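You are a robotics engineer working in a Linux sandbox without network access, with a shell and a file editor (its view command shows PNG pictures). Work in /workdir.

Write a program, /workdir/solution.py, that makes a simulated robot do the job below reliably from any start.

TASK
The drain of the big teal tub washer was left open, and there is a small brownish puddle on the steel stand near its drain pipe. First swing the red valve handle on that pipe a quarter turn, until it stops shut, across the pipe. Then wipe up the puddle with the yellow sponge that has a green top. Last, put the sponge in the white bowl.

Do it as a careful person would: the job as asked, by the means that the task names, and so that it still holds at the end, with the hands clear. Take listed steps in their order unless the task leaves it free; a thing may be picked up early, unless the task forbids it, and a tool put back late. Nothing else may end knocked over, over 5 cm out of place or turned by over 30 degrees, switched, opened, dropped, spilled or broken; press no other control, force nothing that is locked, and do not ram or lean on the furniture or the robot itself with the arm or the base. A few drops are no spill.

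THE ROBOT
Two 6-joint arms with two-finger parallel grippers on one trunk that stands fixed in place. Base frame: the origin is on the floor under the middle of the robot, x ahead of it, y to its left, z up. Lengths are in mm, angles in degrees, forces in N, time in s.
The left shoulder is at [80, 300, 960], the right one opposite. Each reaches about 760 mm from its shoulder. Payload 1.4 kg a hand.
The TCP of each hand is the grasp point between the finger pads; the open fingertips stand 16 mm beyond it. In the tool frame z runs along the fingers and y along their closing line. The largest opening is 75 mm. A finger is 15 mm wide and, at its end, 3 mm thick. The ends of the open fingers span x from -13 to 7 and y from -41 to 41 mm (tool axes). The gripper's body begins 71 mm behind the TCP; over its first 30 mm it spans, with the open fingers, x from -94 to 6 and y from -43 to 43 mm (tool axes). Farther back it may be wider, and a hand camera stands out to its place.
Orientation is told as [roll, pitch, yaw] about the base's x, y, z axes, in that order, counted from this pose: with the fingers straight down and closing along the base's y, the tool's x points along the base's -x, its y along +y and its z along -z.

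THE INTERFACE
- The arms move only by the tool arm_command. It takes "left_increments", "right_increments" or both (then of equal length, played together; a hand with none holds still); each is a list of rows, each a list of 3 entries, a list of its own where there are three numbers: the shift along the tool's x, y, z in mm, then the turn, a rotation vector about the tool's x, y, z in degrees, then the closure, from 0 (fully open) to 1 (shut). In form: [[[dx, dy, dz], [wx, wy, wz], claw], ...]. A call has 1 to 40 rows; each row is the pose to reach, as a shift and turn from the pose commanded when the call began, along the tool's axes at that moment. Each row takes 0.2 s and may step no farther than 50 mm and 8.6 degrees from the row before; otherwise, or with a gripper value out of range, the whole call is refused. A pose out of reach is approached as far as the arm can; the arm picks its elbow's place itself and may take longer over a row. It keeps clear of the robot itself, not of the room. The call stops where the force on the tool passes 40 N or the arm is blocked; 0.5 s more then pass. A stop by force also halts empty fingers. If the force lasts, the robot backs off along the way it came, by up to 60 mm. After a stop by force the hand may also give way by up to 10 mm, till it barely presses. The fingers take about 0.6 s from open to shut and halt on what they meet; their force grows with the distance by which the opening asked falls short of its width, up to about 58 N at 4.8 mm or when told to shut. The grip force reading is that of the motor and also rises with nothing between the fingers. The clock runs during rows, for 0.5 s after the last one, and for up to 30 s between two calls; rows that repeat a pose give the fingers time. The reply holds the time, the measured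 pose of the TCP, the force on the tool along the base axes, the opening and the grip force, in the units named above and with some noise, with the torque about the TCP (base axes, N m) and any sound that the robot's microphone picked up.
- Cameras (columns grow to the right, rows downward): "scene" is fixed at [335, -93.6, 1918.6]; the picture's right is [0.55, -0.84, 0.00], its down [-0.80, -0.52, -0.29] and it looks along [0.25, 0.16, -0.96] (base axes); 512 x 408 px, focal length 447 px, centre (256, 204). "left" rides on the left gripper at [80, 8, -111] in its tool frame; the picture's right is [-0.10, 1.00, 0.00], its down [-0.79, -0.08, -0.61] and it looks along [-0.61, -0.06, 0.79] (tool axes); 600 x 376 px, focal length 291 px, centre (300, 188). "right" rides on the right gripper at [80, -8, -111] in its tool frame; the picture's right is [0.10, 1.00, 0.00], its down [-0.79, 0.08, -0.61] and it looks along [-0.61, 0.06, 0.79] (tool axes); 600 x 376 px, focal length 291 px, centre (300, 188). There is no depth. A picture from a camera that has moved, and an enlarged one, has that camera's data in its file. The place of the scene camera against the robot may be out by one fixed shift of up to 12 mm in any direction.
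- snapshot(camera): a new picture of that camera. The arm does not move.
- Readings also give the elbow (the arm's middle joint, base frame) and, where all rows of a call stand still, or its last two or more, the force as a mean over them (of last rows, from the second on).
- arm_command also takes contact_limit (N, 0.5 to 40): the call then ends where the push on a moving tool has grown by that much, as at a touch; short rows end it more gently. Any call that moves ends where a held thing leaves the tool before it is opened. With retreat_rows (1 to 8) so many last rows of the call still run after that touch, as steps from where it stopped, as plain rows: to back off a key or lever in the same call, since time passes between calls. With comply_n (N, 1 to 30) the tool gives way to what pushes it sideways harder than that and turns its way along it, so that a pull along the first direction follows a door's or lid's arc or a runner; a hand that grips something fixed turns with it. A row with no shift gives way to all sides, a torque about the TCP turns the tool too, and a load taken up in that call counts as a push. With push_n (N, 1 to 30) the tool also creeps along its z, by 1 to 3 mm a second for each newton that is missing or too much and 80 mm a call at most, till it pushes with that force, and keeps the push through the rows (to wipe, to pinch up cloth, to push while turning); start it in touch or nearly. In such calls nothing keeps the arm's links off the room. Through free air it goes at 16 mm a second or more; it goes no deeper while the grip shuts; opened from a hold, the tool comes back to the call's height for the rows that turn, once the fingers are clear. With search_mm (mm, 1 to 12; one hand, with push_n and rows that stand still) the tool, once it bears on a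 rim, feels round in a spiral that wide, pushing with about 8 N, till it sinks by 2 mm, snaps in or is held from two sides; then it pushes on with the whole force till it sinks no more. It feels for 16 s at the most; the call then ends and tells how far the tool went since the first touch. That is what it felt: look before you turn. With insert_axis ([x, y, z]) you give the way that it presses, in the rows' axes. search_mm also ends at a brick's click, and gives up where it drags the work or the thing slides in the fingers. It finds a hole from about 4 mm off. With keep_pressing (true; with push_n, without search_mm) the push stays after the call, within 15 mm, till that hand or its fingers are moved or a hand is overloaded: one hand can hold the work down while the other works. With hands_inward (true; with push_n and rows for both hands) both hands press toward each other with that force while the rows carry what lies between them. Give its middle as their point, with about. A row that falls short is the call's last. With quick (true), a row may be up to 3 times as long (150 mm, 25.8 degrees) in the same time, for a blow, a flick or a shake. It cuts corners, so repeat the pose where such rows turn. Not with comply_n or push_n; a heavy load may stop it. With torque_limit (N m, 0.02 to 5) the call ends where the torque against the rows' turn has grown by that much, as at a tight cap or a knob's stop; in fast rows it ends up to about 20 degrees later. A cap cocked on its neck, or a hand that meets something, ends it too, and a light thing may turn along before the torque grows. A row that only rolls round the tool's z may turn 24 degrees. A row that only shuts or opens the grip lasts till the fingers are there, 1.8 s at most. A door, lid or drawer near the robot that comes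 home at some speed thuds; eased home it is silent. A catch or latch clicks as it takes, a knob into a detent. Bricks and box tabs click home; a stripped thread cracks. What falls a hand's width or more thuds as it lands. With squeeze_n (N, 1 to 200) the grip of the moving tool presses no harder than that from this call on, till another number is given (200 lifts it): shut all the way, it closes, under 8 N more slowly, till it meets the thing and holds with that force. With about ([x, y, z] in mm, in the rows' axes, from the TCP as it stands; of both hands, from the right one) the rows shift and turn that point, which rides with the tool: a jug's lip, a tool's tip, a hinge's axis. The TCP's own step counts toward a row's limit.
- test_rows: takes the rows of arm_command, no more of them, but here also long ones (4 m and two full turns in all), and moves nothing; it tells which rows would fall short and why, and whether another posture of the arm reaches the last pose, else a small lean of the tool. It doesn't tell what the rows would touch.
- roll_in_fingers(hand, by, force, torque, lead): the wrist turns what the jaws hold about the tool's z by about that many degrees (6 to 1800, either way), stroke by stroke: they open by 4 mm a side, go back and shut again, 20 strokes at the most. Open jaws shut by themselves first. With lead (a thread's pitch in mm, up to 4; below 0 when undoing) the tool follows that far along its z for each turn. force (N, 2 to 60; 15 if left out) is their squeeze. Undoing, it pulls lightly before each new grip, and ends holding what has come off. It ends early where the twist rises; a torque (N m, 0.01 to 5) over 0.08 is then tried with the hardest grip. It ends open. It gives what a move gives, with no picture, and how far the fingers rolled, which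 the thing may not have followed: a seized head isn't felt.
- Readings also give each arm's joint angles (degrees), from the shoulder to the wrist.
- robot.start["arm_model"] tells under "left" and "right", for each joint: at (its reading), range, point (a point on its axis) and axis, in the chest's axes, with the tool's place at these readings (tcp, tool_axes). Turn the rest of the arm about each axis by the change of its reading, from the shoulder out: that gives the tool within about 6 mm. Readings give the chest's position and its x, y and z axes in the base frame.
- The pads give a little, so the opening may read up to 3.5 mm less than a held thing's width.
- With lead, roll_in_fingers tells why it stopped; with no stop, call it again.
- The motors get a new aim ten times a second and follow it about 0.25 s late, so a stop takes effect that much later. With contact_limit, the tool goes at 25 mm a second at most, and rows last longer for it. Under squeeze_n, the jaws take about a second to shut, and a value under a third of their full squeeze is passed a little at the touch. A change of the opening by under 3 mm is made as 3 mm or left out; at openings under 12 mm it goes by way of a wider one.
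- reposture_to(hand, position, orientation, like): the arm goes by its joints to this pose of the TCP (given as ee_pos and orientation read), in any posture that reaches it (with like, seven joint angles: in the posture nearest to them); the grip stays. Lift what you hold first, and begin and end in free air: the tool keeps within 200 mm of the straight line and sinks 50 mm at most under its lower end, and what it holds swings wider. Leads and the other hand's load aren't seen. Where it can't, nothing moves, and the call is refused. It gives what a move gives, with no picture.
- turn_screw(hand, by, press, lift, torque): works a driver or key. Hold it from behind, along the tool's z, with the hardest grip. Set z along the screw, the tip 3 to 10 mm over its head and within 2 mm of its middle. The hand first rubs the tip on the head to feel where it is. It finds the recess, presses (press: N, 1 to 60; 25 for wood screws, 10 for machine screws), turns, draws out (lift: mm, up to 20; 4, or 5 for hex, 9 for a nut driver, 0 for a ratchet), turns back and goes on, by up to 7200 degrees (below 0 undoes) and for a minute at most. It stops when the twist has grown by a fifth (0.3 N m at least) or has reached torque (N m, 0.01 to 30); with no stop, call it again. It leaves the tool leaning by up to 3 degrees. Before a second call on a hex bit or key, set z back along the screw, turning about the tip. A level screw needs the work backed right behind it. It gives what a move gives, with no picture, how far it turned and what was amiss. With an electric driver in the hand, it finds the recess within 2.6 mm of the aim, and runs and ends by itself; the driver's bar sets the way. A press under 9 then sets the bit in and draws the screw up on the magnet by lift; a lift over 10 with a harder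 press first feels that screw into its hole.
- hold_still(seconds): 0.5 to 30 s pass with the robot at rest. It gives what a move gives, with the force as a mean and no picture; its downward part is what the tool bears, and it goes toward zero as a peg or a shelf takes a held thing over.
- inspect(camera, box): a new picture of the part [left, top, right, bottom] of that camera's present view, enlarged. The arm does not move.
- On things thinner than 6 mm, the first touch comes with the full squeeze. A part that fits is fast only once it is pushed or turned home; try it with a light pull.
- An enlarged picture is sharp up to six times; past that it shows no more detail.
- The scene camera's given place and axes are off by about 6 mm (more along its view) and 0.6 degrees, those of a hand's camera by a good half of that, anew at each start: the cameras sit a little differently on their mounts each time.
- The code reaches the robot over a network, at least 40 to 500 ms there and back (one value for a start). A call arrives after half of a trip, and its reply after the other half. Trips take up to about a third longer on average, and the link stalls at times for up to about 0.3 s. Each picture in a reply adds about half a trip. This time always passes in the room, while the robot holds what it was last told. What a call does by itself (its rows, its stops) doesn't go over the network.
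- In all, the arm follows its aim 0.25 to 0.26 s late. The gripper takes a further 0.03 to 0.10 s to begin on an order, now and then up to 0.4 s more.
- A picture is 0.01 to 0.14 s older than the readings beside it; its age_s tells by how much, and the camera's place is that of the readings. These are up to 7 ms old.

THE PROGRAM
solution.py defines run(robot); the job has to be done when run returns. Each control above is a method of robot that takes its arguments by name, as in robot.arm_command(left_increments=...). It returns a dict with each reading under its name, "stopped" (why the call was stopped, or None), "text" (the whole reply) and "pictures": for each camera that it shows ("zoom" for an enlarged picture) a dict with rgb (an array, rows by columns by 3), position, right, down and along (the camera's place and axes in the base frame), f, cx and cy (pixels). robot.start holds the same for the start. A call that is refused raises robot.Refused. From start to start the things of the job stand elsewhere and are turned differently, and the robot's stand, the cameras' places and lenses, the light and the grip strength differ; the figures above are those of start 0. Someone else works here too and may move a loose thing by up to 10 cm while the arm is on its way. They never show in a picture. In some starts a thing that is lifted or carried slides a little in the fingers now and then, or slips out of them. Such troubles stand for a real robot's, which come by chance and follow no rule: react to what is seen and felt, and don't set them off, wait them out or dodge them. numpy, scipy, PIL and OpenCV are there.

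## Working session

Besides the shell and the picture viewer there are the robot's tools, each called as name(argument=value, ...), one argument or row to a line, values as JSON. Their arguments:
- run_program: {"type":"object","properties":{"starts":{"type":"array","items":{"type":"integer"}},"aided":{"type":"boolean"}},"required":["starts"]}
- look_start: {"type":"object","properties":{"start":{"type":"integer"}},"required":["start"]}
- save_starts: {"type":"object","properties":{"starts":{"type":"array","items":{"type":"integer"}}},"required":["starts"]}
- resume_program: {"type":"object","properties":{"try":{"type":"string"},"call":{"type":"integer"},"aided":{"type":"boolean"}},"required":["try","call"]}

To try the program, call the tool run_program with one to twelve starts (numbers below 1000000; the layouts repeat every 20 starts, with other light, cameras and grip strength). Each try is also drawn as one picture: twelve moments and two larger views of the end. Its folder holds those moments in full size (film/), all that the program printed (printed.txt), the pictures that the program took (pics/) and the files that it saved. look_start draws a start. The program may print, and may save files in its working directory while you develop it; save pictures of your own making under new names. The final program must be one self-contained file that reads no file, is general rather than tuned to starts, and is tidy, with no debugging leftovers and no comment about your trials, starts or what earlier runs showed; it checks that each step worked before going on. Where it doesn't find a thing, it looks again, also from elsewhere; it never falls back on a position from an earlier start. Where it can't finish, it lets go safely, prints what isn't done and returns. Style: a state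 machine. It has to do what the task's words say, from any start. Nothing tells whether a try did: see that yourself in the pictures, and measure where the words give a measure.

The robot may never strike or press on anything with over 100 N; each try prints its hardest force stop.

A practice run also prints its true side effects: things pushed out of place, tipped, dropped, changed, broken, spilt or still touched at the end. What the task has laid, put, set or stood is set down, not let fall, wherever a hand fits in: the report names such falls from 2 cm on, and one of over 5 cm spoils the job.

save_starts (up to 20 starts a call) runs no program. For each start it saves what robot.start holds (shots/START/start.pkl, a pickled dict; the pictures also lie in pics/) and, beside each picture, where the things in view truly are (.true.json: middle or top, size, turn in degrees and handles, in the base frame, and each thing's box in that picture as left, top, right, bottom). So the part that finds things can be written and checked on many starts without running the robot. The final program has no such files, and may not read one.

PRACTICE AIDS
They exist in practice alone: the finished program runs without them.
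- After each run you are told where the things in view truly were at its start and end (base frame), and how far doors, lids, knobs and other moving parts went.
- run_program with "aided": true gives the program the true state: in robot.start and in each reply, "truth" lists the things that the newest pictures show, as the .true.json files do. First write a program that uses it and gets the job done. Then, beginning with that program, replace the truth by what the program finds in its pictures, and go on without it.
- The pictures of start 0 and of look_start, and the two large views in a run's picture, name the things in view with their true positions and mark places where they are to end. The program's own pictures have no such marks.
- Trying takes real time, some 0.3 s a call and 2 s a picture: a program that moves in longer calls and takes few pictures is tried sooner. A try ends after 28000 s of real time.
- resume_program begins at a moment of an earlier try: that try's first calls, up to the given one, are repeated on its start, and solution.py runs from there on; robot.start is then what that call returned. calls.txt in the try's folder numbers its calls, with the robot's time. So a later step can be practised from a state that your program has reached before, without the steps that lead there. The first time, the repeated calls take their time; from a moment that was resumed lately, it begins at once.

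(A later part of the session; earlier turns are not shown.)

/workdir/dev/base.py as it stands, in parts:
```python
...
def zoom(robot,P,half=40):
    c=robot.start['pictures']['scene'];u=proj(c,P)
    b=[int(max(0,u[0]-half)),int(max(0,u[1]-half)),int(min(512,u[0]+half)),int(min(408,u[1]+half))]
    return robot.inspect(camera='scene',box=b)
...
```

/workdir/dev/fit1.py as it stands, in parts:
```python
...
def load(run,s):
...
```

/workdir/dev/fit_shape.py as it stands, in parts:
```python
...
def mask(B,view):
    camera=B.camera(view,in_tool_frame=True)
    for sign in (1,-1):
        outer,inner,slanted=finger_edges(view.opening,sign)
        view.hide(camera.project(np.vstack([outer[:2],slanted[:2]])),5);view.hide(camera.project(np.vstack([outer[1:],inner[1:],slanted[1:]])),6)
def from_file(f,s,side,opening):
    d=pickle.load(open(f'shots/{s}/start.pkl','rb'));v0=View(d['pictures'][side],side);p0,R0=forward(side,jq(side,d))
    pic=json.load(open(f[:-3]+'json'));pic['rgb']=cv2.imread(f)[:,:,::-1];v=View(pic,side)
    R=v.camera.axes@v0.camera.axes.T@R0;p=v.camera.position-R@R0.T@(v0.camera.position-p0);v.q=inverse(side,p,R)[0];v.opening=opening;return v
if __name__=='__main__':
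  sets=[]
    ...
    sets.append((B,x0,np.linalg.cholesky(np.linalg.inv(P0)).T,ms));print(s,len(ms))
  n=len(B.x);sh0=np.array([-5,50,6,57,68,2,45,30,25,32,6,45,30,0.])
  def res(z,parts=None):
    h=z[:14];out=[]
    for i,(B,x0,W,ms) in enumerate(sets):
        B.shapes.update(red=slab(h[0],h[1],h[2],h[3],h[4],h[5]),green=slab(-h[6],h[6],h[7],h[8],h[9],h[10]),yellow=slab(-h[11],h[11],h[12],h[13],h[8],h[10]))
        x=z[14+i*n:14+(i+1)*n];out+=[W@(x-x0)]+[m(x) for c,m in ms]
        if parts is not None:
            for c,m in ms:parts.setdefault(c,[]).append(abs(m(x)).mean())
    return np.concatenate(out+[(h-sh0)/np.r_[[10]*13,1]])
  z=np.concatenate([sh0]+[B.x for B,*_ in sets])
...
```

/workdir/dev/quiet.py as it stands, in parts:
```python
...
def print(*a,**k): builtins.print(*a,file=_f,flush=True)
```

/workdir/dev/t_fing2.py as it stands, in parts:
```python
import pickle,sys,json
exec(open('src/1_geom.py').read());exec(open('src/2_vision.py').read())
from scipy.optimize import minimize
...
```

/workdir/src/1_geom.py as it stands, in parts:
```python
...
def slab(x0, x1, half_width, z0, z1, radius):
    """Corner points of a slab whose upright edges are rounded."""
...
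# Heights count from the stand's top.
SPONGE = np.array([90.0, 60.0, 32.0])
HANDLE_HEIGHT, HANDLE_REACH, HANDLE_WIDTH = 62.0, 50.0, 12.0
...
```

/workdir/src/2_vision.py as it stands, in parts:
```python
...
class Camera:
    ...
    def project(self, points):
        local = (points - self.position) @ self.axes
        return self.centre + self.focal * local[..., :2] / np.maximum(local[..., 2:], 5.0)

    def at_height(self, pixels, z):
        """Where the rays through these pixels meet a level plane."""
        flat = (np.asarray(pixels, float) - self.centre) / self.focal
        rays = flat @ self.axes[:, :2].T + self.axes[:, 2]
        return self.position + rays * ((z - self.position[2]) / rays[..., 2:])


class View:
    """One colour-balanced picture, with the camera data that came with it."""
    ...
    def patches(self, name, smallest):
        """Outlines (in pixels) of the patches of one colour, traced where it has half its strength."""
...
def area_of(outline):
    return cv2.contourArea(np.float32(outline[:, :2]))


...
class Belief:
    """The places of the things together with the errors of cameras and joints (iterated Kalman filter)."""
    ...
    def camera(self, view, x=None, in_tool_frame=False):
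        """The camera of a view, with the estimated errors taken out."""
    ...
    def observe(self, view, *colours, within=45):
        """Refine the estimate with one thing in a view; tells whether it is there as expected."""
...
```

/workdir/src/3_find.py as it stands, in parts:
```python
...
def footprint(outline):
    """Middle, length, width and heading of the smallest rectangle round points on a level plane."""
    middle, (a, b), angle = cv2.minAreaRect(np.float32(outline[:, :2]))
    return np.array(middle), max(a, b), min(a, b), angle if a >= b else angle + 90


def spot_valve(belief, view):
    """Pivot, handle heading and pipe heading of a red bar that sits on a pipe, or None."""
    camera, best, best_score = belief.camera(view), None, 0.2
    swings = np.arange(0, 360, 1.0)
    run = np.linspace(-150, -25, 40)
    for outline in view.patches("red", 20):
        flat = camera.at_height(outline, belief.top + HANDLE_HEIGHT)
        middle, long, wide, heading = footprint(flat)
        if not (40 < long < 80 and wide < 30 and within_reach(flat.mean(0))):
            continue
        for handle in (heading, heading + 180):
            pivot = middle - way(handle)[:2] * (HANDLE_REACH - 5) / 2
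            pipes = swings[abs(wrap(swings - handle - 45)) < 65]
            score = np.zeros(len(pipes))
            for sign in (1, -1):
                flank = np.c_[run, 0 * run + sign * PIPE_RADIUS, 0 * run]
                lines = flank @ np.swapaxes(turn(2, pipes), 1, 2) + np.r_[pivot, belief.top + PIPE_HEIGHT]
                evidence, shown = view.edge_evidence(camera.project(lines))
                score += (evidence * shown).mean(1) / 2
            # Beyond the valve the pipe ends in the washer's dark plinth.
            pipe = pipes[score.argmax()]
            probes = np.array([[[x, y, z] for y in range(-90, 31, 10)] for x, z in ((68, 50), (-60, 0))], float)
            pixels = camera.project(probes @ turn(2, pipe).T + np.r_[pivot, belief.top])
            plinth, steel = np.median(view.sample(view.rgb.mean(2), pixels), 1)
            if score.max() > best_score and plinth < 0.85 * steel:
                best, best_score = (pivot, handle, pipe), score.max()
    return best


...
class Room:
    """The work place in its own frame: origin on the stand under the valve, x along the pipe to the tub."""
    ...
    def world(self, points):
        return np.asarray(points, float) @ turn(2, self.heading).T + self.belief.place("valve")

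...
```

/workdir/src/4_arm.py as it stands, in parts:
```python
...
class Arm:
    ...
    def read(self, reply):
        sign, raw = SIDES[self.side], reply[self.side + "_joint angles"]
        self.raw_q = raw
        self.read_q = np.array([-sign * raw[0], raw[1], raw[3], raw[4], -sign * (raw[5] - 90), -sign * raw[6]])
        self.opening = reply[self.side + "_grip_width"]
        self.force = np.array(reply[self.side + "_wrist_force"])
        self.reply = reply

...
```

```bash
cd /workdir; cat > dev/t_size.py <<'EOF'
exec(open('dev/fit_shape.py').read().split("if __name__")[0])
for f,s in[(f,s) for r,s in(('004_start5',5),('005_start0',0),('005_start7',7),('002_start0',0)) for f in sorted(glob.glob(f'runs/{r}/pics/*zoom.png'))]:
    pic=json.load(open(f[:-3]+'json'))
    if pic['f']<2000:continue
    pic['rgb']=cv2.imread(f)[:,:,::-1];v=View(pic,'scene',View(pickle.load(open(f'shots/{s}/start.pkl','rb'))['pictures']['scene'],'scene').gain)
    for c,z in(('green',892),('red',925)):
        for o in v.patches(c,1500):
            fl=v.camera.at_height(o,z);m,l,w,h=footprint(fl);print(s,c,m,round(l,1),round(w,1),round(h,1),'radius',np.sqrt(max(0,l*w-area_of(fl))/(4-np.pi)).round(1),v.camera.axes[:,2],(fl.mean(0)-v.camera.position).round())
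EOF
python3 dev/t_size.py; python3 - <<'EOF'
import cv2,glob,numpy as np
fs=sorted(glob.glob('/workdir/runs/005_start7/pics/*right.png'))+sorted(glob.glob('/workdir/runs/005_start0/pics/*right.png'))
ims=[cv2.resize((255*(cv2.imread(fs[i])[40:240,150:450]/255)**.75).astype(np.uint8),None,fx=2.5,fy=2.5,interpolation=cv2.INTER_CUBIC) for i in(5,6,12,13)]
cv2.imwrite('/workdir/pics/a.png',np.vstack([np.hstack(ims[:2]),np.hstack(ims[2:])]))
EOF
```

```text
5 green [786.21  99.84] 93.2 63.7 170.3 radius 10.6 [-0.28  0.04 -0.96] [ -21.   95. -994.]
5 red [ 730.21 -127.94] 52.3 12.5 0.8 radius 5.8 [-0.28  0.04 -0.96] [ -77. -132. -962.]
0 red [ 686.27 -186.85] 55.8 12.5 179.8 radius 6.4 [ 0.25  0.16 -0.96] [ 351.  -93. -994.]
0 green [537.05 136.51] 94.5 64.6 84.8 radius 10.7 [ 0.25  0.16 -0.96] [  202.   230. -1027.]
7 red [ 624.32 -186.08] 55.9 14.4 179.5 radius 7.2 [ 0.33 -0.08 -0.94] [ 369. -293. -918.]
7 green [641.13  70.85] 93.9 65.0 72.5 radius 12.1 [ 0.33 -0.08 -0.94] [ 386.  -36. -951.]
0 red [ 686.3  -186.81] 55.7 12.5 179.7 radius 6.4 [ 0.25  0.16 -0.96] [ 351.  -93. -994.]
```

View /workdir/pics/a.png

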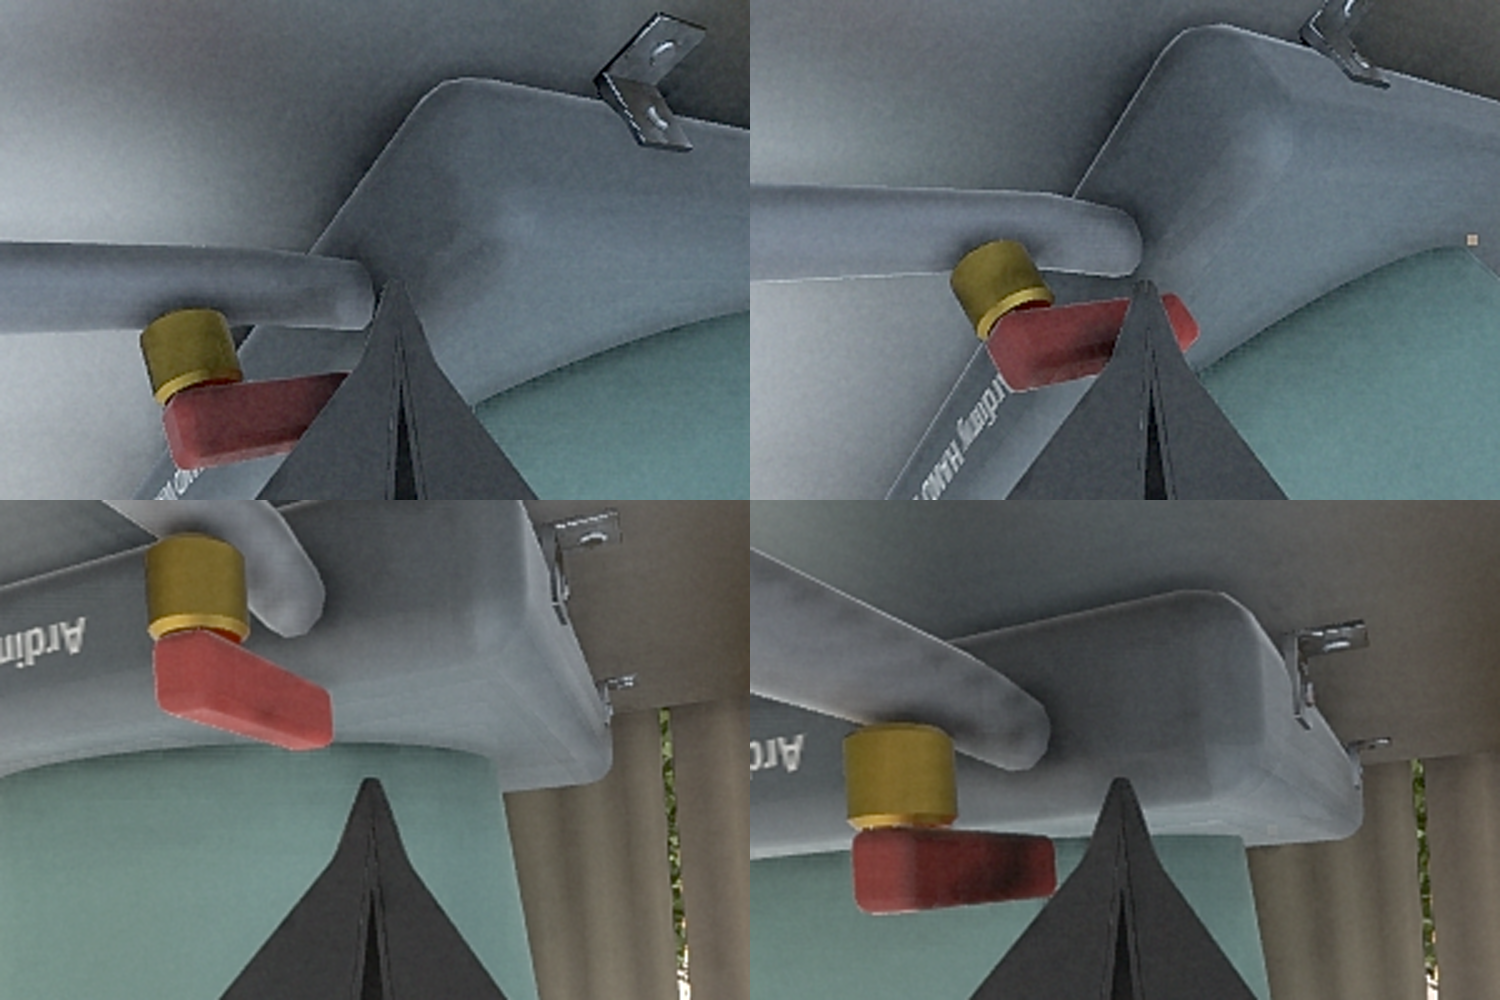

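```bash
cd /workdir; sed -i 's|sh0=np.array(\[-5,50,6,57,68,2,45,30,25,32,6,45,30,0.\])|sh0=np.array([-7,45,6,56,68,3,47,32,26,32,9,47,32,0.])|; s|np.r_\[\[10\]\*13,1\]|np.r_[[10]*13,.05]|' dev/fit_shape.py
python3 - <<'EOF'
s=open('src/1_geom.py').read()
a=s.index('SPONGE = np.array');b=s.index('}\n',a)+2
s=s[:a]+'''SPONGE = np.array([94.0, 64.0, 32.0])
HANDLE_HEIGHT, HANDLE_TAIL, HANDLE_REACH, HANDLE_HALF = 62.0, 7.5, 44.5, 5.7
PIPE_HEIGHT, PIPE_RADIUS, PIPE_LENGTH = 29.0, 10.0, 185.0
BOWL_RIM, BOWL_FLOOR, BOWL_HEIGHT = 70.0, 37.0, 56.0
SHAPES = {
    "red": slab(-HANDLE_TAIL, HANDLE_REACH, HANDLE_HALF, HANDLE_HEIGHT - 5.4, HANDLE_HEIGHT + 5.4, 3),
    "green": slab(-47, 47, 32, 26, 30.5, 8.5),
    "yellow": slab(-47, 47, 32, 0.5, 26, 8.5),
}
'''+s[b:]
open('src/1_geom.py','w').write(s)
s=open('src/3_find.py').read()
s=s.replace("(HANDLE_REACH - 5) / 2","(HANDLE_REACH - HANDLE_TAIL) / 2")
open('src/3_find.py','w').write(s)
EOF
python3 dev/fit_shape.py
cat > dev/t_plinth.py <<'EOF'
exec(open('dev/fit_shape.py').read().split("if __name__")[0])
X=pickle.load(open('dev/fit.pkl','rb'));ims=[]
for k,s in((0,0),(1,7)):
    fs=sorted(glob.glob(f'runs/005_start{s}/pics/*right.png'))[1:]
    for i in((2,3) if s==0 else (3,4)):
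        B=Belief();B.x=X[k].copy();v=from_file(fs[i],s,'right',0);mask(B,v);B.cov*=.05;B.observe(v,'red');cam=B.camera(v);room=Room(B,0)
        o=cv2.resize((255*(cv2.imread(fs[i])[20:220,150:450]/255)**.75).astype(np.uint8),None,fx=2.5,fy=2.5,interpolation=cv2.INTER_CUBIC)
        def poly(P,c): cv2.polylines(o,[np.int32((cam.project(room.world(P))+.5-[150,20])*2.5*8)],False,c,1,cv2.LINE_AA,3)
        x0,y1,h=52,50,60
        poly([[x0,-100,h],[x0,y1,h],[200,y1,h]],(0,255,0));poly([[x0,-100,0],[x0,y1,0],[200,y1,0]],(0,255,0));poly([[x0,y1,0],[x0,y1,h]],(0,255,0));poly([[-40,0,29],[x0,0,29]],(255,0,255));poly([[0,0,29],[0,0,70]],(255,0,255))
        for hh in np.split(B.shapes['red'],2):poly(np.vstack([hh,hh[:1]]),(255,255,0))
        ims.append(o)
cv2.imwrite('pics/a.png',np.vstack([np.hstack(ims[:2]),np.hstack(ims[2:])]))
EOF
python3 dev/t_plinth.py
```

```text
0 42
7 63
9 54
[-9.28 42.28  5.53 55.99 66.9   2.94 47.15 31.92 25.92 29.78  8.   47.24 32.09 -0.01] {'red': array([0.42, 0.95]), 'green': array([0.4, 0.7]), 'yellow': array([0.42, 0.79])}
[ 0.81  0.7  -0.25  0.64  1.71 -0.88] [-0.41  0.03  0.61  0.58 -0.27  5.04] [-8.    2.89 -0.06  0.24  0.08 -0.06]
[-0.45  0.82 -0.11  0.07 -0.29  4.  ] [-0.66  0.11  0.05  0.81 -0.61  5.27] [-5.63 -0.45  8.75  0.32 -0.07  0.6 ]
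[-0.96  0.44 -0.94  0.37 -1.79  2.81] [-0.62  1.65 -0.95  2.42 -1.09 -0.23] [0. 0. 0. 0. 0. 0.]
```

View /workdir/pics/a.png

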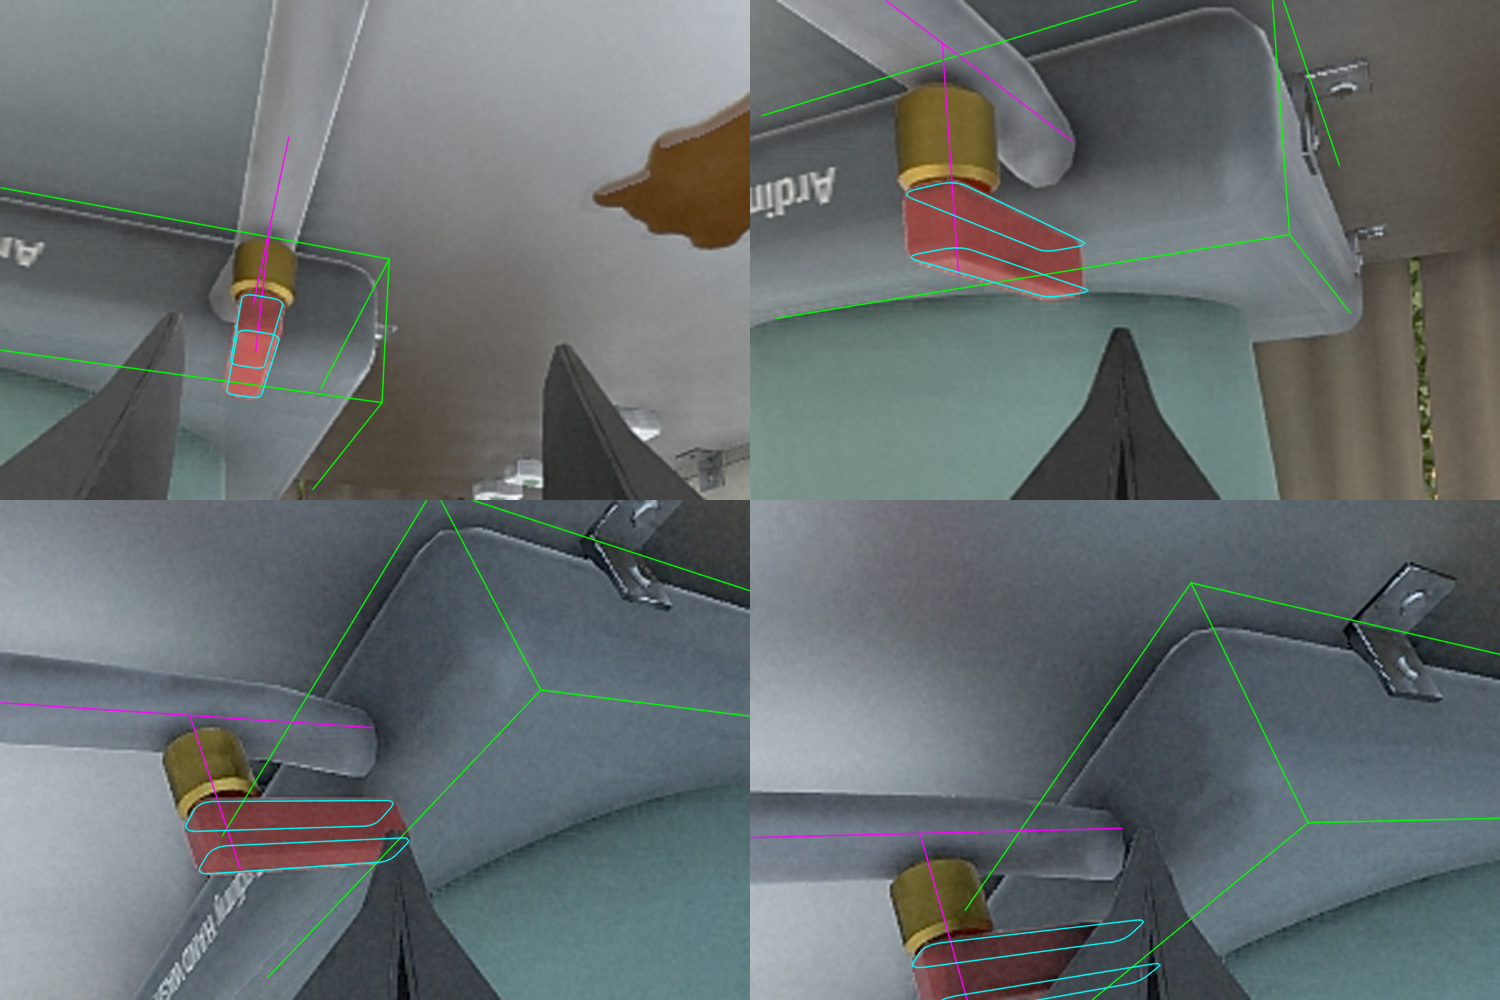

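```bash
cd /workdir; ls; ls src dev runs; wc -l src/*.py dev/*.py; cat src/1_geom.py
```

```text
dev
pics
runs
shots
solution.py
src
start0
dev:
base.py
e1.py
e2.py
e3.py
e4.py
fit.pkl
fit1.py
fit_shape.py
hook.py
k2.py
kin.py
mont.py
quiet.py
t_find.py
t_fing.py
t_fing2.py
t_plinth.py
t_size.py
wire.py

runs:
002_start0
003_start0
003_start7
003_start9
004_start5
005_start0
005_start7

src:
1_geom.py
2_vision.py
3_find.py
4_arm.py
  184 src/1_geom.py
  259 src/2_vision.py
  179 src/3_find.py
  117 src/4_arm.py
   34 dev/base.py
   19 dev/e1.py
   19 dev/e2.py
   11 dev/e3.py
   46 dev/e4.py
   47 dev/fit1.py
   56 dev/fit_shape.py
   24 dev/hook.py
   45 dev/k2.py
   14 dev/kin.py
   12 dev/mont.py
    3 dev/quiet.py
   10 dev/t_find.py
   20 dev/t_fing.py
   28 dev/t_fing2.py
   13 dev/t_plinth.py
    8 dev/t_size.py
   25 dev/wire.py
 1173 total
"""Shut the washer's drain valve, wipe up the puddle and put the sponge in the bowl.

A state machine (Job) works through the steps. It keeps one estimate (Belief) of where the things
are and of how far the cameras and joints are off, refines it with every picture, and plans each
move against a model of the arm and of the furniture round the valve. Units: mm, degrees, N.
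"""
import itertools

import cv2
import numpy as np
from scipy.spatial.transform import Rotation

UP = np.array([0.0, 0.0, 1.0])


class Trouble(Exception):
    """A step cannot be carried on."""


# ---------------------------------------------------------------- geometry

def turn(axis, degrees):
    """Rotation matrices about the x, y or z axis (0, 1, 2)."""
    angle = np.radians(np.asarray(degrees, float))
    i, j = (axis + 1) % 3, (axis + 2) % 3
    matrix = np.zeros(angle.shape + (3, 3))
    matrix[..., axis, axis] = 1
    matrix[..., i, i] = matrix[..., j, j] = np.cos(angle)
    matrix[..., j, i] = np.sin(angle)
    matrix[..., i, j] = -np.sin(angle)
    return matrix


def from_rotvec(degrees):
    return Rotation.from_rotvec(degrees, degrees=True).as_matrix()


def to_rotvec(matrix):
    return Rotation.from_matrix(matrix).as_rotvec(degrees=True)


def attitude(heading, tilt, roll=0.0):
    """Tool axes with the fingers tilted from straight down toward the heading, then rolled."""
    return turn(2, heading) @ turn(1, 180 - np.asarray(tilt, float)) @ turn(2, roll)


def way(heading):
    """Level unit vectors with these headings."""
    return turn(2, heading)[..., 0]


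def bearing(vector):
    return np.degrees(np.arctan2(vector[..., 1], vector[..., 0]))


def wrap(degrees, period=360):
    return (degrees + period / 2) % period - period / 2


def length(vectors):
    return np.linalg.norm(vectors, axis=-1)


def grid(*values):
    """All combinations of the values, as one flat array for each."""
    return [axis.ravel() for axis in np.meshgrid(*[np.asarray(v, float) for v in values], indexing="ij")]


def slab(x0, x1, half_width, z0, z1, radius):
    """Corner points of a slab whose upright edges are rounded."""
    angles = np.concatenate([quarter + np.linspace(0, 90, 4) for quarter in (0, 90, 180, 270)])
    centres = np.repeat([[x1 - radius, half_width - radius, 0], [x0 + radius, half_width - radius, 0],
                         [x0 + radius, radius - half_width, 0], [x1 - radius, radius - half_width, 0]], 4, 0)
    ring = centres + radius * way(angles)
    return np.vstack([ring + z0 * UP, ring + z1 * UP])


def polyline(corners, spacing):
    """Evenly spaced points along a line through the corners."""
    corners = np.asarray(corners, float)
    run = np.r_[0, np.cumsum(length(np.diff(corners[:, :3], axis=0)))]
    marks = np.linspace(0, run[-1], int(np.ceil(run[-1] / spacing)) + 1)
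    return np.stack([np.interp(marks, run, column) for column in corners.T], -1)


# ---------------------------------------------------------------- the arms

SIDES = {"left": 1, "right": -1}
JOINT_RANGE = np.array([[-145, 145], [-85, 115], [14, 172], [-86, 86], [-86, 86], [-114, 114]], float)
SHOULDER_OFFSET, UPPER_ARM, FOREARM, FOREARM_OFFSET, WRIST_LINK = 20.0, 264.0, 245.0, 60.0, 74.0
WRIST_TO_TCP = np.array([44.0, 0.0, 166.5])
WIDEST = 75.0
FINGERTIP = np.array([3.0, 0.0, 14.0])
# A finger's end as its own camera sees it; y counts outward from the pad.
FINGER_OUTLINE = np.array([[7, 13, -20], [7, 5, -8], [7, 3.3, 0], [7, 2, 10], [7, 0, 11], [-10, 0, 11],
                           [-19.5, 0, 0], [-32, 0, -20]])


def arm_root(side):
    return np.array([60.0, 300.0 * SIDES[side], 960.0])


def chain(side, q):
    """Elbow, wrist, TCP and tool axes for joint angles q."""
    q = np.asarray(q, float)
    axes = turn(2, q[..., 0])
    shoulder = arm_root(side) + axes[..., 0] * SHOULDER_OFFSET
    axes = axes @ turn(1, q[..., 1])
    elbow = shoulder + axes[..., 2] * UPPER_ARM
    axes = axes @ turn(1, q[..., 2])
    wrist = elbow + axes @ [-FOREARM_OFFSET, 0, FOREARM]
    axes = axes @ turn(1, q[..., 3])
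    hand = wrist + axes[..., 2] * WRIST_LINK
    axes = axes @ turn(0, q[..., 4]) @ turn(2, q[..., 5])
    return elbow, wrist, hand + axes @ WRIST_TO_TCP, axes


def forward(side, q):
    return chain(side, q)[2:]


def inverse(side, tcp, axes):
    """Joint angles for tool poses, and the reach to spare (below 0: the pose cannot be taken)."""
    hand = tcp - axes @ WRIST_TO_TCP - arm_root(side)
    swing = bearing(hand)
    local = turn(2, -swing) @ axes
    pitch = np.arctan2(local[..., 0, 2], local[..., 2, 2]) % (2 * np.pi)
    out = length(hand[..., :2]) - SHOULDER_OFFSET - WRIST_LINK * np.sin(pitch)
    up = hand[..., 2] - WRIST_LINK * np.cos(pitch)
    span, forearm = np.hypot(out, up), np.hypot(FOREARM, FOREARM_OFFSET)
    bend = np.arccos(np.clip((span ** 2 - UPPER_ARM ** 2 - forearm ** 2) / (2 * UPPER_ARM * forearm), -1, 1))
    shoulder = np.arctan2(out, up) - np.arctan2(forearm * np.sin(bend), UPPER_ARM + forearm * np.cos(bend))
    elbow = bend + np.arctan2(FOREARM_OFFSET, FOREARM)
    angles = [shoulder, elbow, pitch - shoulder - elbow, -np.arcsin(np.clip(local[..., 1, 2], -1, 1)),
              np.arctan2(local[..., 1, 0], local[..., 1, 1])]
    q = np.stack([swing] + [np.degrees(angle) for angle in angles], -1)
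    to_limit = np.minimum(q - JOINT_RANGE[:, 0], JOINT_RANGE[:, 1] - q).min(-1)
    return q, np.minimum(UPPER_ARM + forearm - span, 3 * to_limit)


def finger_edges(opening, sign):
    """The straight outer, straight inner and slanted edges of one finger in the tool frame."""
    outer = np.array([[7, 2.5, 16], [7, 5, 0], [7, 12, -15], [7, 25, -35], [7, 26, -55]], float)
    inner = np.array([[7, 0, 16], [7, 0, -55]], float)
    slanted = np.array([[-5, 0, 16], [-21, 0, 0], [-43, 0, -24], [-65, 0, -40], [-92, 0, -46]], float)
    return [(edge + [0, opening / 2, 0]) * [1, sign, 1] for edge in (outer, inner, slanted)]


def hand_spheres(opening):
    """Spheres (x, y, z, radius) that cover the hand, in the tool frame."""
    points = []
    for sign in (1, -1):
        outer, _, slanted = finger_edges(opening, sign)
        back = [[7, sign * (opening / 2 + 26), -45], [-92, sign * (opening / 2 + 26), -50]]
        points += [polyline(outer, 9), polyline(slanted, 14), polyline(back, 25)]
    points += [polyline([[7, -43, z], [7, 43, z], [-92, 43, z], [-92, -43, z], [7, -43, z]], 18) for z in (-52, -76)]
    points = np.vstack(points)
    bulk = [[-44, 0, -95, 30], [-44, 0, -125, 30], [-80, 0, -90, 20], [-44, 0, -165, 48], [84, 0, -117, 17]]
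    return np.vstack([np.c_[points, np.zeros(len(points))], bulk, polyline([[-10, 0, -118, 7], [70, 0, -118, 7]], 14)])


def arm_spheres(side, q, opening, extra=None):
    """Centres (base frame) and radii of spheres that cover the hand, its load and the forearm."""
    elbow, wrist, tcp, axes = chain(side, q)
    spheres = hand_spheres(opening) if extra is None else np.vstack([hand_spheres(opening), extra])
    hand = tcp[..., None, :] + spheres[:, :3] @ np.swapaxes(axes, -1, -2)
    forearm = wrist[..., None, :] + (elbow - wrist)[..., None, :] * np.linspace(0, 1, 6)[:, None]
    return np.concatenate([hand, forearm], -2), np.r_[spheres[:, 3], np.full(6, 45.0)]


# ---------------------------------------------------------------- shapes of the things

# Heights count from the stand's top.
SPONGE = np.array([94.0, 64.0, 32.0])
HANDLE_HEIGHT, HANDLE_TAIL, HANDLE_REACH, HANDLE_HALF = 62.0, 7.5, 44.5, 5.7
PIPE_HEIGHT, PIPE_RADIUS, PIPE_LENGTH = 29.0, 10.0, 185.0
BOWL_RIM, BOWL_FLOOR, BOWL_HEIGHT = 70.0, 37.0, 56.0
SHAPES = {
    "red": slab(-HANDLE_TAIL, HANDLE_REACH, HANDLE_HALF, HANDLE_HEIGHT - 5.4, HANDLE_HEIGHT + 5.4, 3),
    "green": slab(-47, 47, 32, 26, 30.5, 8.5),
    "yellow": slab(-47, 47, 32, 0.5, 26, 8.5),
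}
```

```bash
cd /workdir; cat src/2_vision.py
```

```text
# ---------------------------------------------------------------- pictures

NORMALS = way(np.arange(0, 360, 15))[:, :2]


class Camera:
    """A pinhole camera. The columns of axes are the picture's right, its down and the view."""

    def __init__(self, position, axes, focal, centre):
        self.position, self.axes, self.focal, self.centre = position, axes, focal, centre

    def depth(self, points):
        return (points - self.position) @ self.axes[:, 2]

    def project(self, points):
        local = (points - self.position) @ self.axes
        return self.centre + self.focal * local[..., :2] / np.maximum(local[..., 2:], 5.0)

    def at_height(self, pixels, z):
        """Where the rays through these pixels meet a level plane."""
        flat = (np.asarray(pixels, float) - self.centre) / self.focal
        rays = flat @ self.axes[:, :2].T + self.axes[:, 2]
        return self.position + rays * ((z - self.position[2]) / rays[..., 2:])


class View:
    """One colour-balanced picture, with the camera data that came with it."""

    def __init__(self, picture, source, gain=None):
        self.source = source
        self.camera = Camera(np.array(picture["position"], float),
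                             np.array([picture[k] for k in ("right", "down", "along")], float).T,
                             picture["f"], np.array([picture["cx"], picture["cy"]]) - 0.5)
        rgb = cv2.GaussianBlur(picture["rgb"].astype(np.float32), (0, 0), 0.6)
        if gain is None:
            # The gripper at the foot of a hand's picture is grey, as is most of the scene.
            cast = np.log((rgb if source == "scene" else rgb[-30:, 200:420]) + 3).reshape(-1, 3)
            gain = np.exp(np.median(cast - cast.mean(1, keepdims=True), 0)).astype(np.float32)
        self.gain, self.rgb = gain, rgb / gain
        self.hidden = np.zeros(rgb.shape[:2], np.uint8)
        self.hidden[[0, -1]] = self.hidden[:, [0, -1]] = 1
        self.q = self.opening = None

    def hide(self, pixels, margin):
        """Mark the convex hull of these pixels as covered by the robot."""
        hull = cv2.convexHull(np.clip(pixels, -5000, 5000).astype(np.int32))
        cv2.fillConvexPoly(self.hidden, hull, 1)
        cv2.polylines(self.hidden, [hull], True, 1, int(2 * margin) + 1)

    def sample(self, image, pixels, outside=0):
        pixels = np.asarray(pixels, np.float32)
        rows = pixels.reshape(-1, pixels.shape[-2], 2)
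        values = cv2.remap(image, rows, None, cv2.INTER_LINEAR, borderValue=(outside,) * 3)
        return values.reshape(pixels.shape[:-1] + image.shape[2:])

    def sees(self, pixels):
        return self.sample(self.hidden.astype(np.float32), pixels, 1) < 0.01

    def colour(self, name):
        """Which pixels surely have this colour, and how strongly each pixel has it."""
        r, g, b = cv2.split(self.rgb)
        warm, pale = np.log((r + 4) / (g + 4)), np.log((g + 4) / (b + 4))
        if name == "red":
            return (warm > 0.4) & (pale < 0.45 * warm) & (r > 45), r - g - np.maximum(g - b, 0)
        if name == "green":
            return (warm < -0.22) & (pale > 0.14) & (pale > -0.42 * warm) & (g > 25), g - r
        if name == "yellow":
            return (abs(warm - 0.08) < 0.2) & (pale > 0.4) & (g > 35), np.minimum(r, g) - b
        if name == "brown":
            return (warm > 0.06) & (warm < 1.6 * pale) & (pale > 0.14) & (r > 25), r - b
        return (warm < -0.13) & (abs(pale - 0.05) < 0.14) & (g > 40), g - r

    def patches(self, name, smallest):
        """Outlines (in pixels) of the patches of one colour, traced where it has half its strength."""
        sure, strength = self.colour(name)
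        count, labels, stats, _ = cv2.connectedComponentsWithStats(sure.astype(np.uint8))
        outlines, fine = [], 4
        for i in range(1, count):
            left, top, width, height, area = stats[i]
            if area < smallest:
                continue
            corner = np.maximum([left - 4, top - 4], 0)
            window = np.s_[corner[1]:top + height + 4, corner[0]:left + width + 4]
            core = labels[window] == i
            near = cv2.dilate(core.astype(np.uint8), np.ones((5, 5), np.uint8))
            level = np.median(strength[window][core]) / 2
            inside = cv2.resize(strength[window] * near, None, fx=fine, fy=fine) > level
            contours, _ = cv2.findContours(inside.astype(np.uint8), cv2.RETR_EXTERNAL, cv2.CHAIN_APPROX_NONE)
            if contours:
                outline = max(contours, key=cv2.contourArea)[:, 0]
                outlines.append((outline + 0.5) / fine - 0.5 + corner)
        return outlines

    def edge_evidence(self, lines, blur=0.8, strong=0.03):
        """How well lines of pixels (..., n, 2) lie on edges, 0 to 1 for each point, and which points show."""
        grey = cv2.GaussianBlur(np.log(self.rgb.mean(2) + 10), (0, 0), blur)
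        slope = self.sample(np.dstack(np.gradient(grey)[::-1]), lines)
        along = np.gradient(lines, axis=-2)
        along /= length(along)[..., None] + 1e-9
        across = abs(slope[..., 0] * along[..., 1] - slope[..., 1] * along[..., 0])
        lengthwise = abs((slope * along).sum(-1))
        return np.maximum(across - lengthwise, 0) / (across + strong), self.sees(lines)


def area_of(outline):
    return cv2.contourArea(np.float32(outline[:, :2]))


def extents(pixels):
    """How far a set of pixels reaches along each of NORMALS."""
    return (pixels @ NORMALS.T).max(0)


class Belief:
    """The places of the things together with the errors of cameras and joints (iterated Kalman filter)."""

    PRIORS = {
        "scene": ([0] * 6, [7, 7, 9, 0.5, 0.5, 0.5]),
        "left": ([0, 0.3, 0.3, 0, 0, 0], [1, 0.9, 0.9, 1.2, 1.5, 3.5]),
        "right": ([0, 0.3, 0.3, 0, 0, 0], [1, 0.9, 0.9, 1.2, 1.5, 3.5]),
        "left mount": ([0] * 6, [2.5, 2.5, 2.5, 0.3, 0.3, 0.3]),
        "right mount": ([0] * 6, [2.5, 2.5, 2.5, 0.3, 0.3, 0.3]),
        "top": ([862], [7]),
        "valve": ([0, 0, 0], [50, 50, 20]),
        "sponge": ([0, 0, 0], [50, 50, 20]),
        "puddle": ([0, 0], [50, 50]),
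    }
    JOINT_PLAY = np.array([0.08, 0.08, 0.08, 0.12, 0.12, 0.2])

    def __init__(self):
        ends = np.cumsum([len(mean) for mean, _ in self.PRIORS.values()])
        self.part = {name: slice(end - len(self.PRIORS[name][0]), end) for name, end in zip(self.PRIORS, ends)}
        self.x = np.concatenate([mean for mean, _ in self.PRIORS.values()]).astype(float)
        self.cov = np.diag(np.concatenate([spread for _, spread in self.PRIORS.values()]) ** 2.0)
        self.shapes = dict(SHAPES)

    def __getitem__(self, name):
        return self.x[self.part[name]]

    @property
    def top(self):
        return self["top"][0]

    def place(self, name, height=0.0):
        return np.r_[self[name][:2], self.top + height]

    def loosen(self, name, spread):
        part = self.part[name]
        self.cov[part, part] += np.diag(np.square(spread))

    def restart(self, name, value):
        """Forget what was known of a thing and begin again from this rough place."""
        part = self.part[name]
        self.cov[part], self.cov[:, part] = 0, 0
        self.x[part] = value
        self.loosen(name, self.PRIORS[name][1])

    def camera(self, view, x=None, in_tool_frame=False):
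        """The camera of a view, with the estimated errors taken out."""
        x = self.x if x is None else x
        given = view.camera
        if view.source == "scene":
            error = x[self.part["scene"]]
            return Camera(given.position + error[:3], from_rotvec(error[3:]) @ given.axes, given.focal, given.centre)
        error = x[self.part[view.source + " mount"]]
        tcp, axes = forward(view.source, view.q)
        position = (given.position - tcp) @ axes + error[:3]
        facing = from_rotvec(error[3:]) @ axes.T @ given.axes
        if not in_tool_frame:
            tcp, axes = forward(view.source, view.q + x[self.part[view.source]])
            position, facing = tcp + axes @ position, axes @ facing
        return Camera(position, facing, given.focal, given.centre)

    def corners(self, colour, x=None):
        """Corner points, in the base frame, of the part that has this colour."""
        x = self.x if x is None else x
        state = x[self.part[{"red": "valve", "brown": "puddle"}.get(colour, "sponge")]]
        yaw = state[2] if len(state) > 2 else 0.0
        return self.shapes[colour] @ turn(2, yaw).T + np.r_[state[:2], x[self.part["top"]]]

    def expected(self, view, colour, x=None):
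        return self.camera(view, x).project(self.corners(colour, x))

    def match(self, view, colour, outline):
        """Misfit between a seen outline and the part's shape, as a function of the state."""
        reach = outline @ NORMALS.T
        seen = reach.max(0)
        near_robot = cv2.dilate(view.hidden, np.ones((5, 5), np.uint8)).astype(np.float32)
        cut_off = view.sample(near_robot, outline, 1) > 0
        usable = ~((reach > seen - 0.5) & cut_off[:, None]).any(0)
        if colour == "yellow":
            bottom, upper = np.split(self.expected(view, colour), 2)
            usable &= extents(bottom) > extents(upper) + 2
        noise, bloat = (1.5, 0.5) if view.source != "scene" else (1.0, 0.7)
        common = 1 - 1 / np.sqrt(1 + usable.sum() * (bloat / noise) ** 2)

        def misfit(x):
            off = (extents(self.expected(view, colour, x)) - seen)[usable]
            return (off - common * off.mean()) / noise
        return misfit if usable.sum() >= 4 else None

    def absorb(self, misfits, tolerance=1.5):
        """Take measurements in, unless they do not fit; tells whether they did."""
        def residual(x):
            return np.concatenate([misfit(x) for misfit in misfits])
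        x, prior = self.x.copy(), np.linalg.inv(self.cov)
        for _ in range(10):
            now = residual(x)
            slope = np.array([residual(x + step) - now for step in 0.02 * np.eye(len(x))]).T / 0.02
            weight = 1 / np.sqrt(1 + now ** 2)
            information = prior + slope.T @ (weight[:, None] * slope)
            step = np.linalg.solve(information, prior @ (self.x - x) - slope.T @ (weight * now))
            x += step
            if abs(step).max() < 0.05:
                break
        surprise = (x - self.x) @ prior @ (x - self.x)
        self.last = (np.abs(residual(x)).mean(), surprise)
        if np.abs(residual(x)).mean() > tolerance or surprise > 45:
            return False
        self.x, self.cov = x, np.linalg.inv(information)
        return True

    def nearest_patch(self, view, colour, within):
        """The outline that best overlaps the part's expected one, at most so many pixels off."""
        if self.camera(view).depth(self.corners(colour)).min() < 30:
            return None
        expected = self.expected(view, colour)
        size = area_of(cv2.convexHull(np.float32(expected))[:, 0])
        outlines = view.patches(colour, max(12, size * (0.04 if colour == "yellow" else 0.12)))
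        gaps = [length(outline.mean(0) - expected.mean(0)) for outline in outlines]
        found = [(gap, i) for i, gap in enumerate(gaps)
                 if gap < within + 0.6 * np.sqrt(size) and area_of(outlines[i]) < 2.2 * size]
        return outlines[min(found)[1]] if found else None

    def observe(self, view, *colours, within=45):
        """Refine the estimate with one thing in a view; tells whether it is there as expected."""
        misfits = []
        for colour in colours:
            outline = self.nearest_patch(view, colour, within)
            misfit = None if outline is None else self.match(view, colour, outline)
            if misfit is None and not misfits:
                return False
            misfits += [misfit] if misfit else []
        return self.absorb(misfits) or (len(misfits) > 1 and self.absorb(misfits[:1]))

    def fit_fingers(self, views):
        """Find how a hand's camera sits from where the open fingers show in its pictures."""
        view, misfits = views[0], []
        shifts = np.stack(grid(np.arange(-14, 14.1, 0.5), np.arange(-14, 14.1, 0.5)), -1)
        for sign in (1, -1):
            edge = (polyline(FINGER_OUTLINE, 1.5) + [0, view.opening / 2, 0]) * [1, sign, 1]
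            pixels = self.camera(view, in_tool_frame=True).project(edge)
            score = sum(other.edge_evidence(pixels + shifts[:, None], 0.5, 0.25)[0].mean(1) for other in views)
            middle = edge[edge[:, 2] > -5].mean(0)
            seen = self.camera(view, in_tool_frame=True).project(middle) + shifts[score.argmax()]
            misfits.append(lambda x, middle=middle, seen=seen: self.camera(view, x, True).project(middle) - seen)
        return self.absorb(misfits)
```

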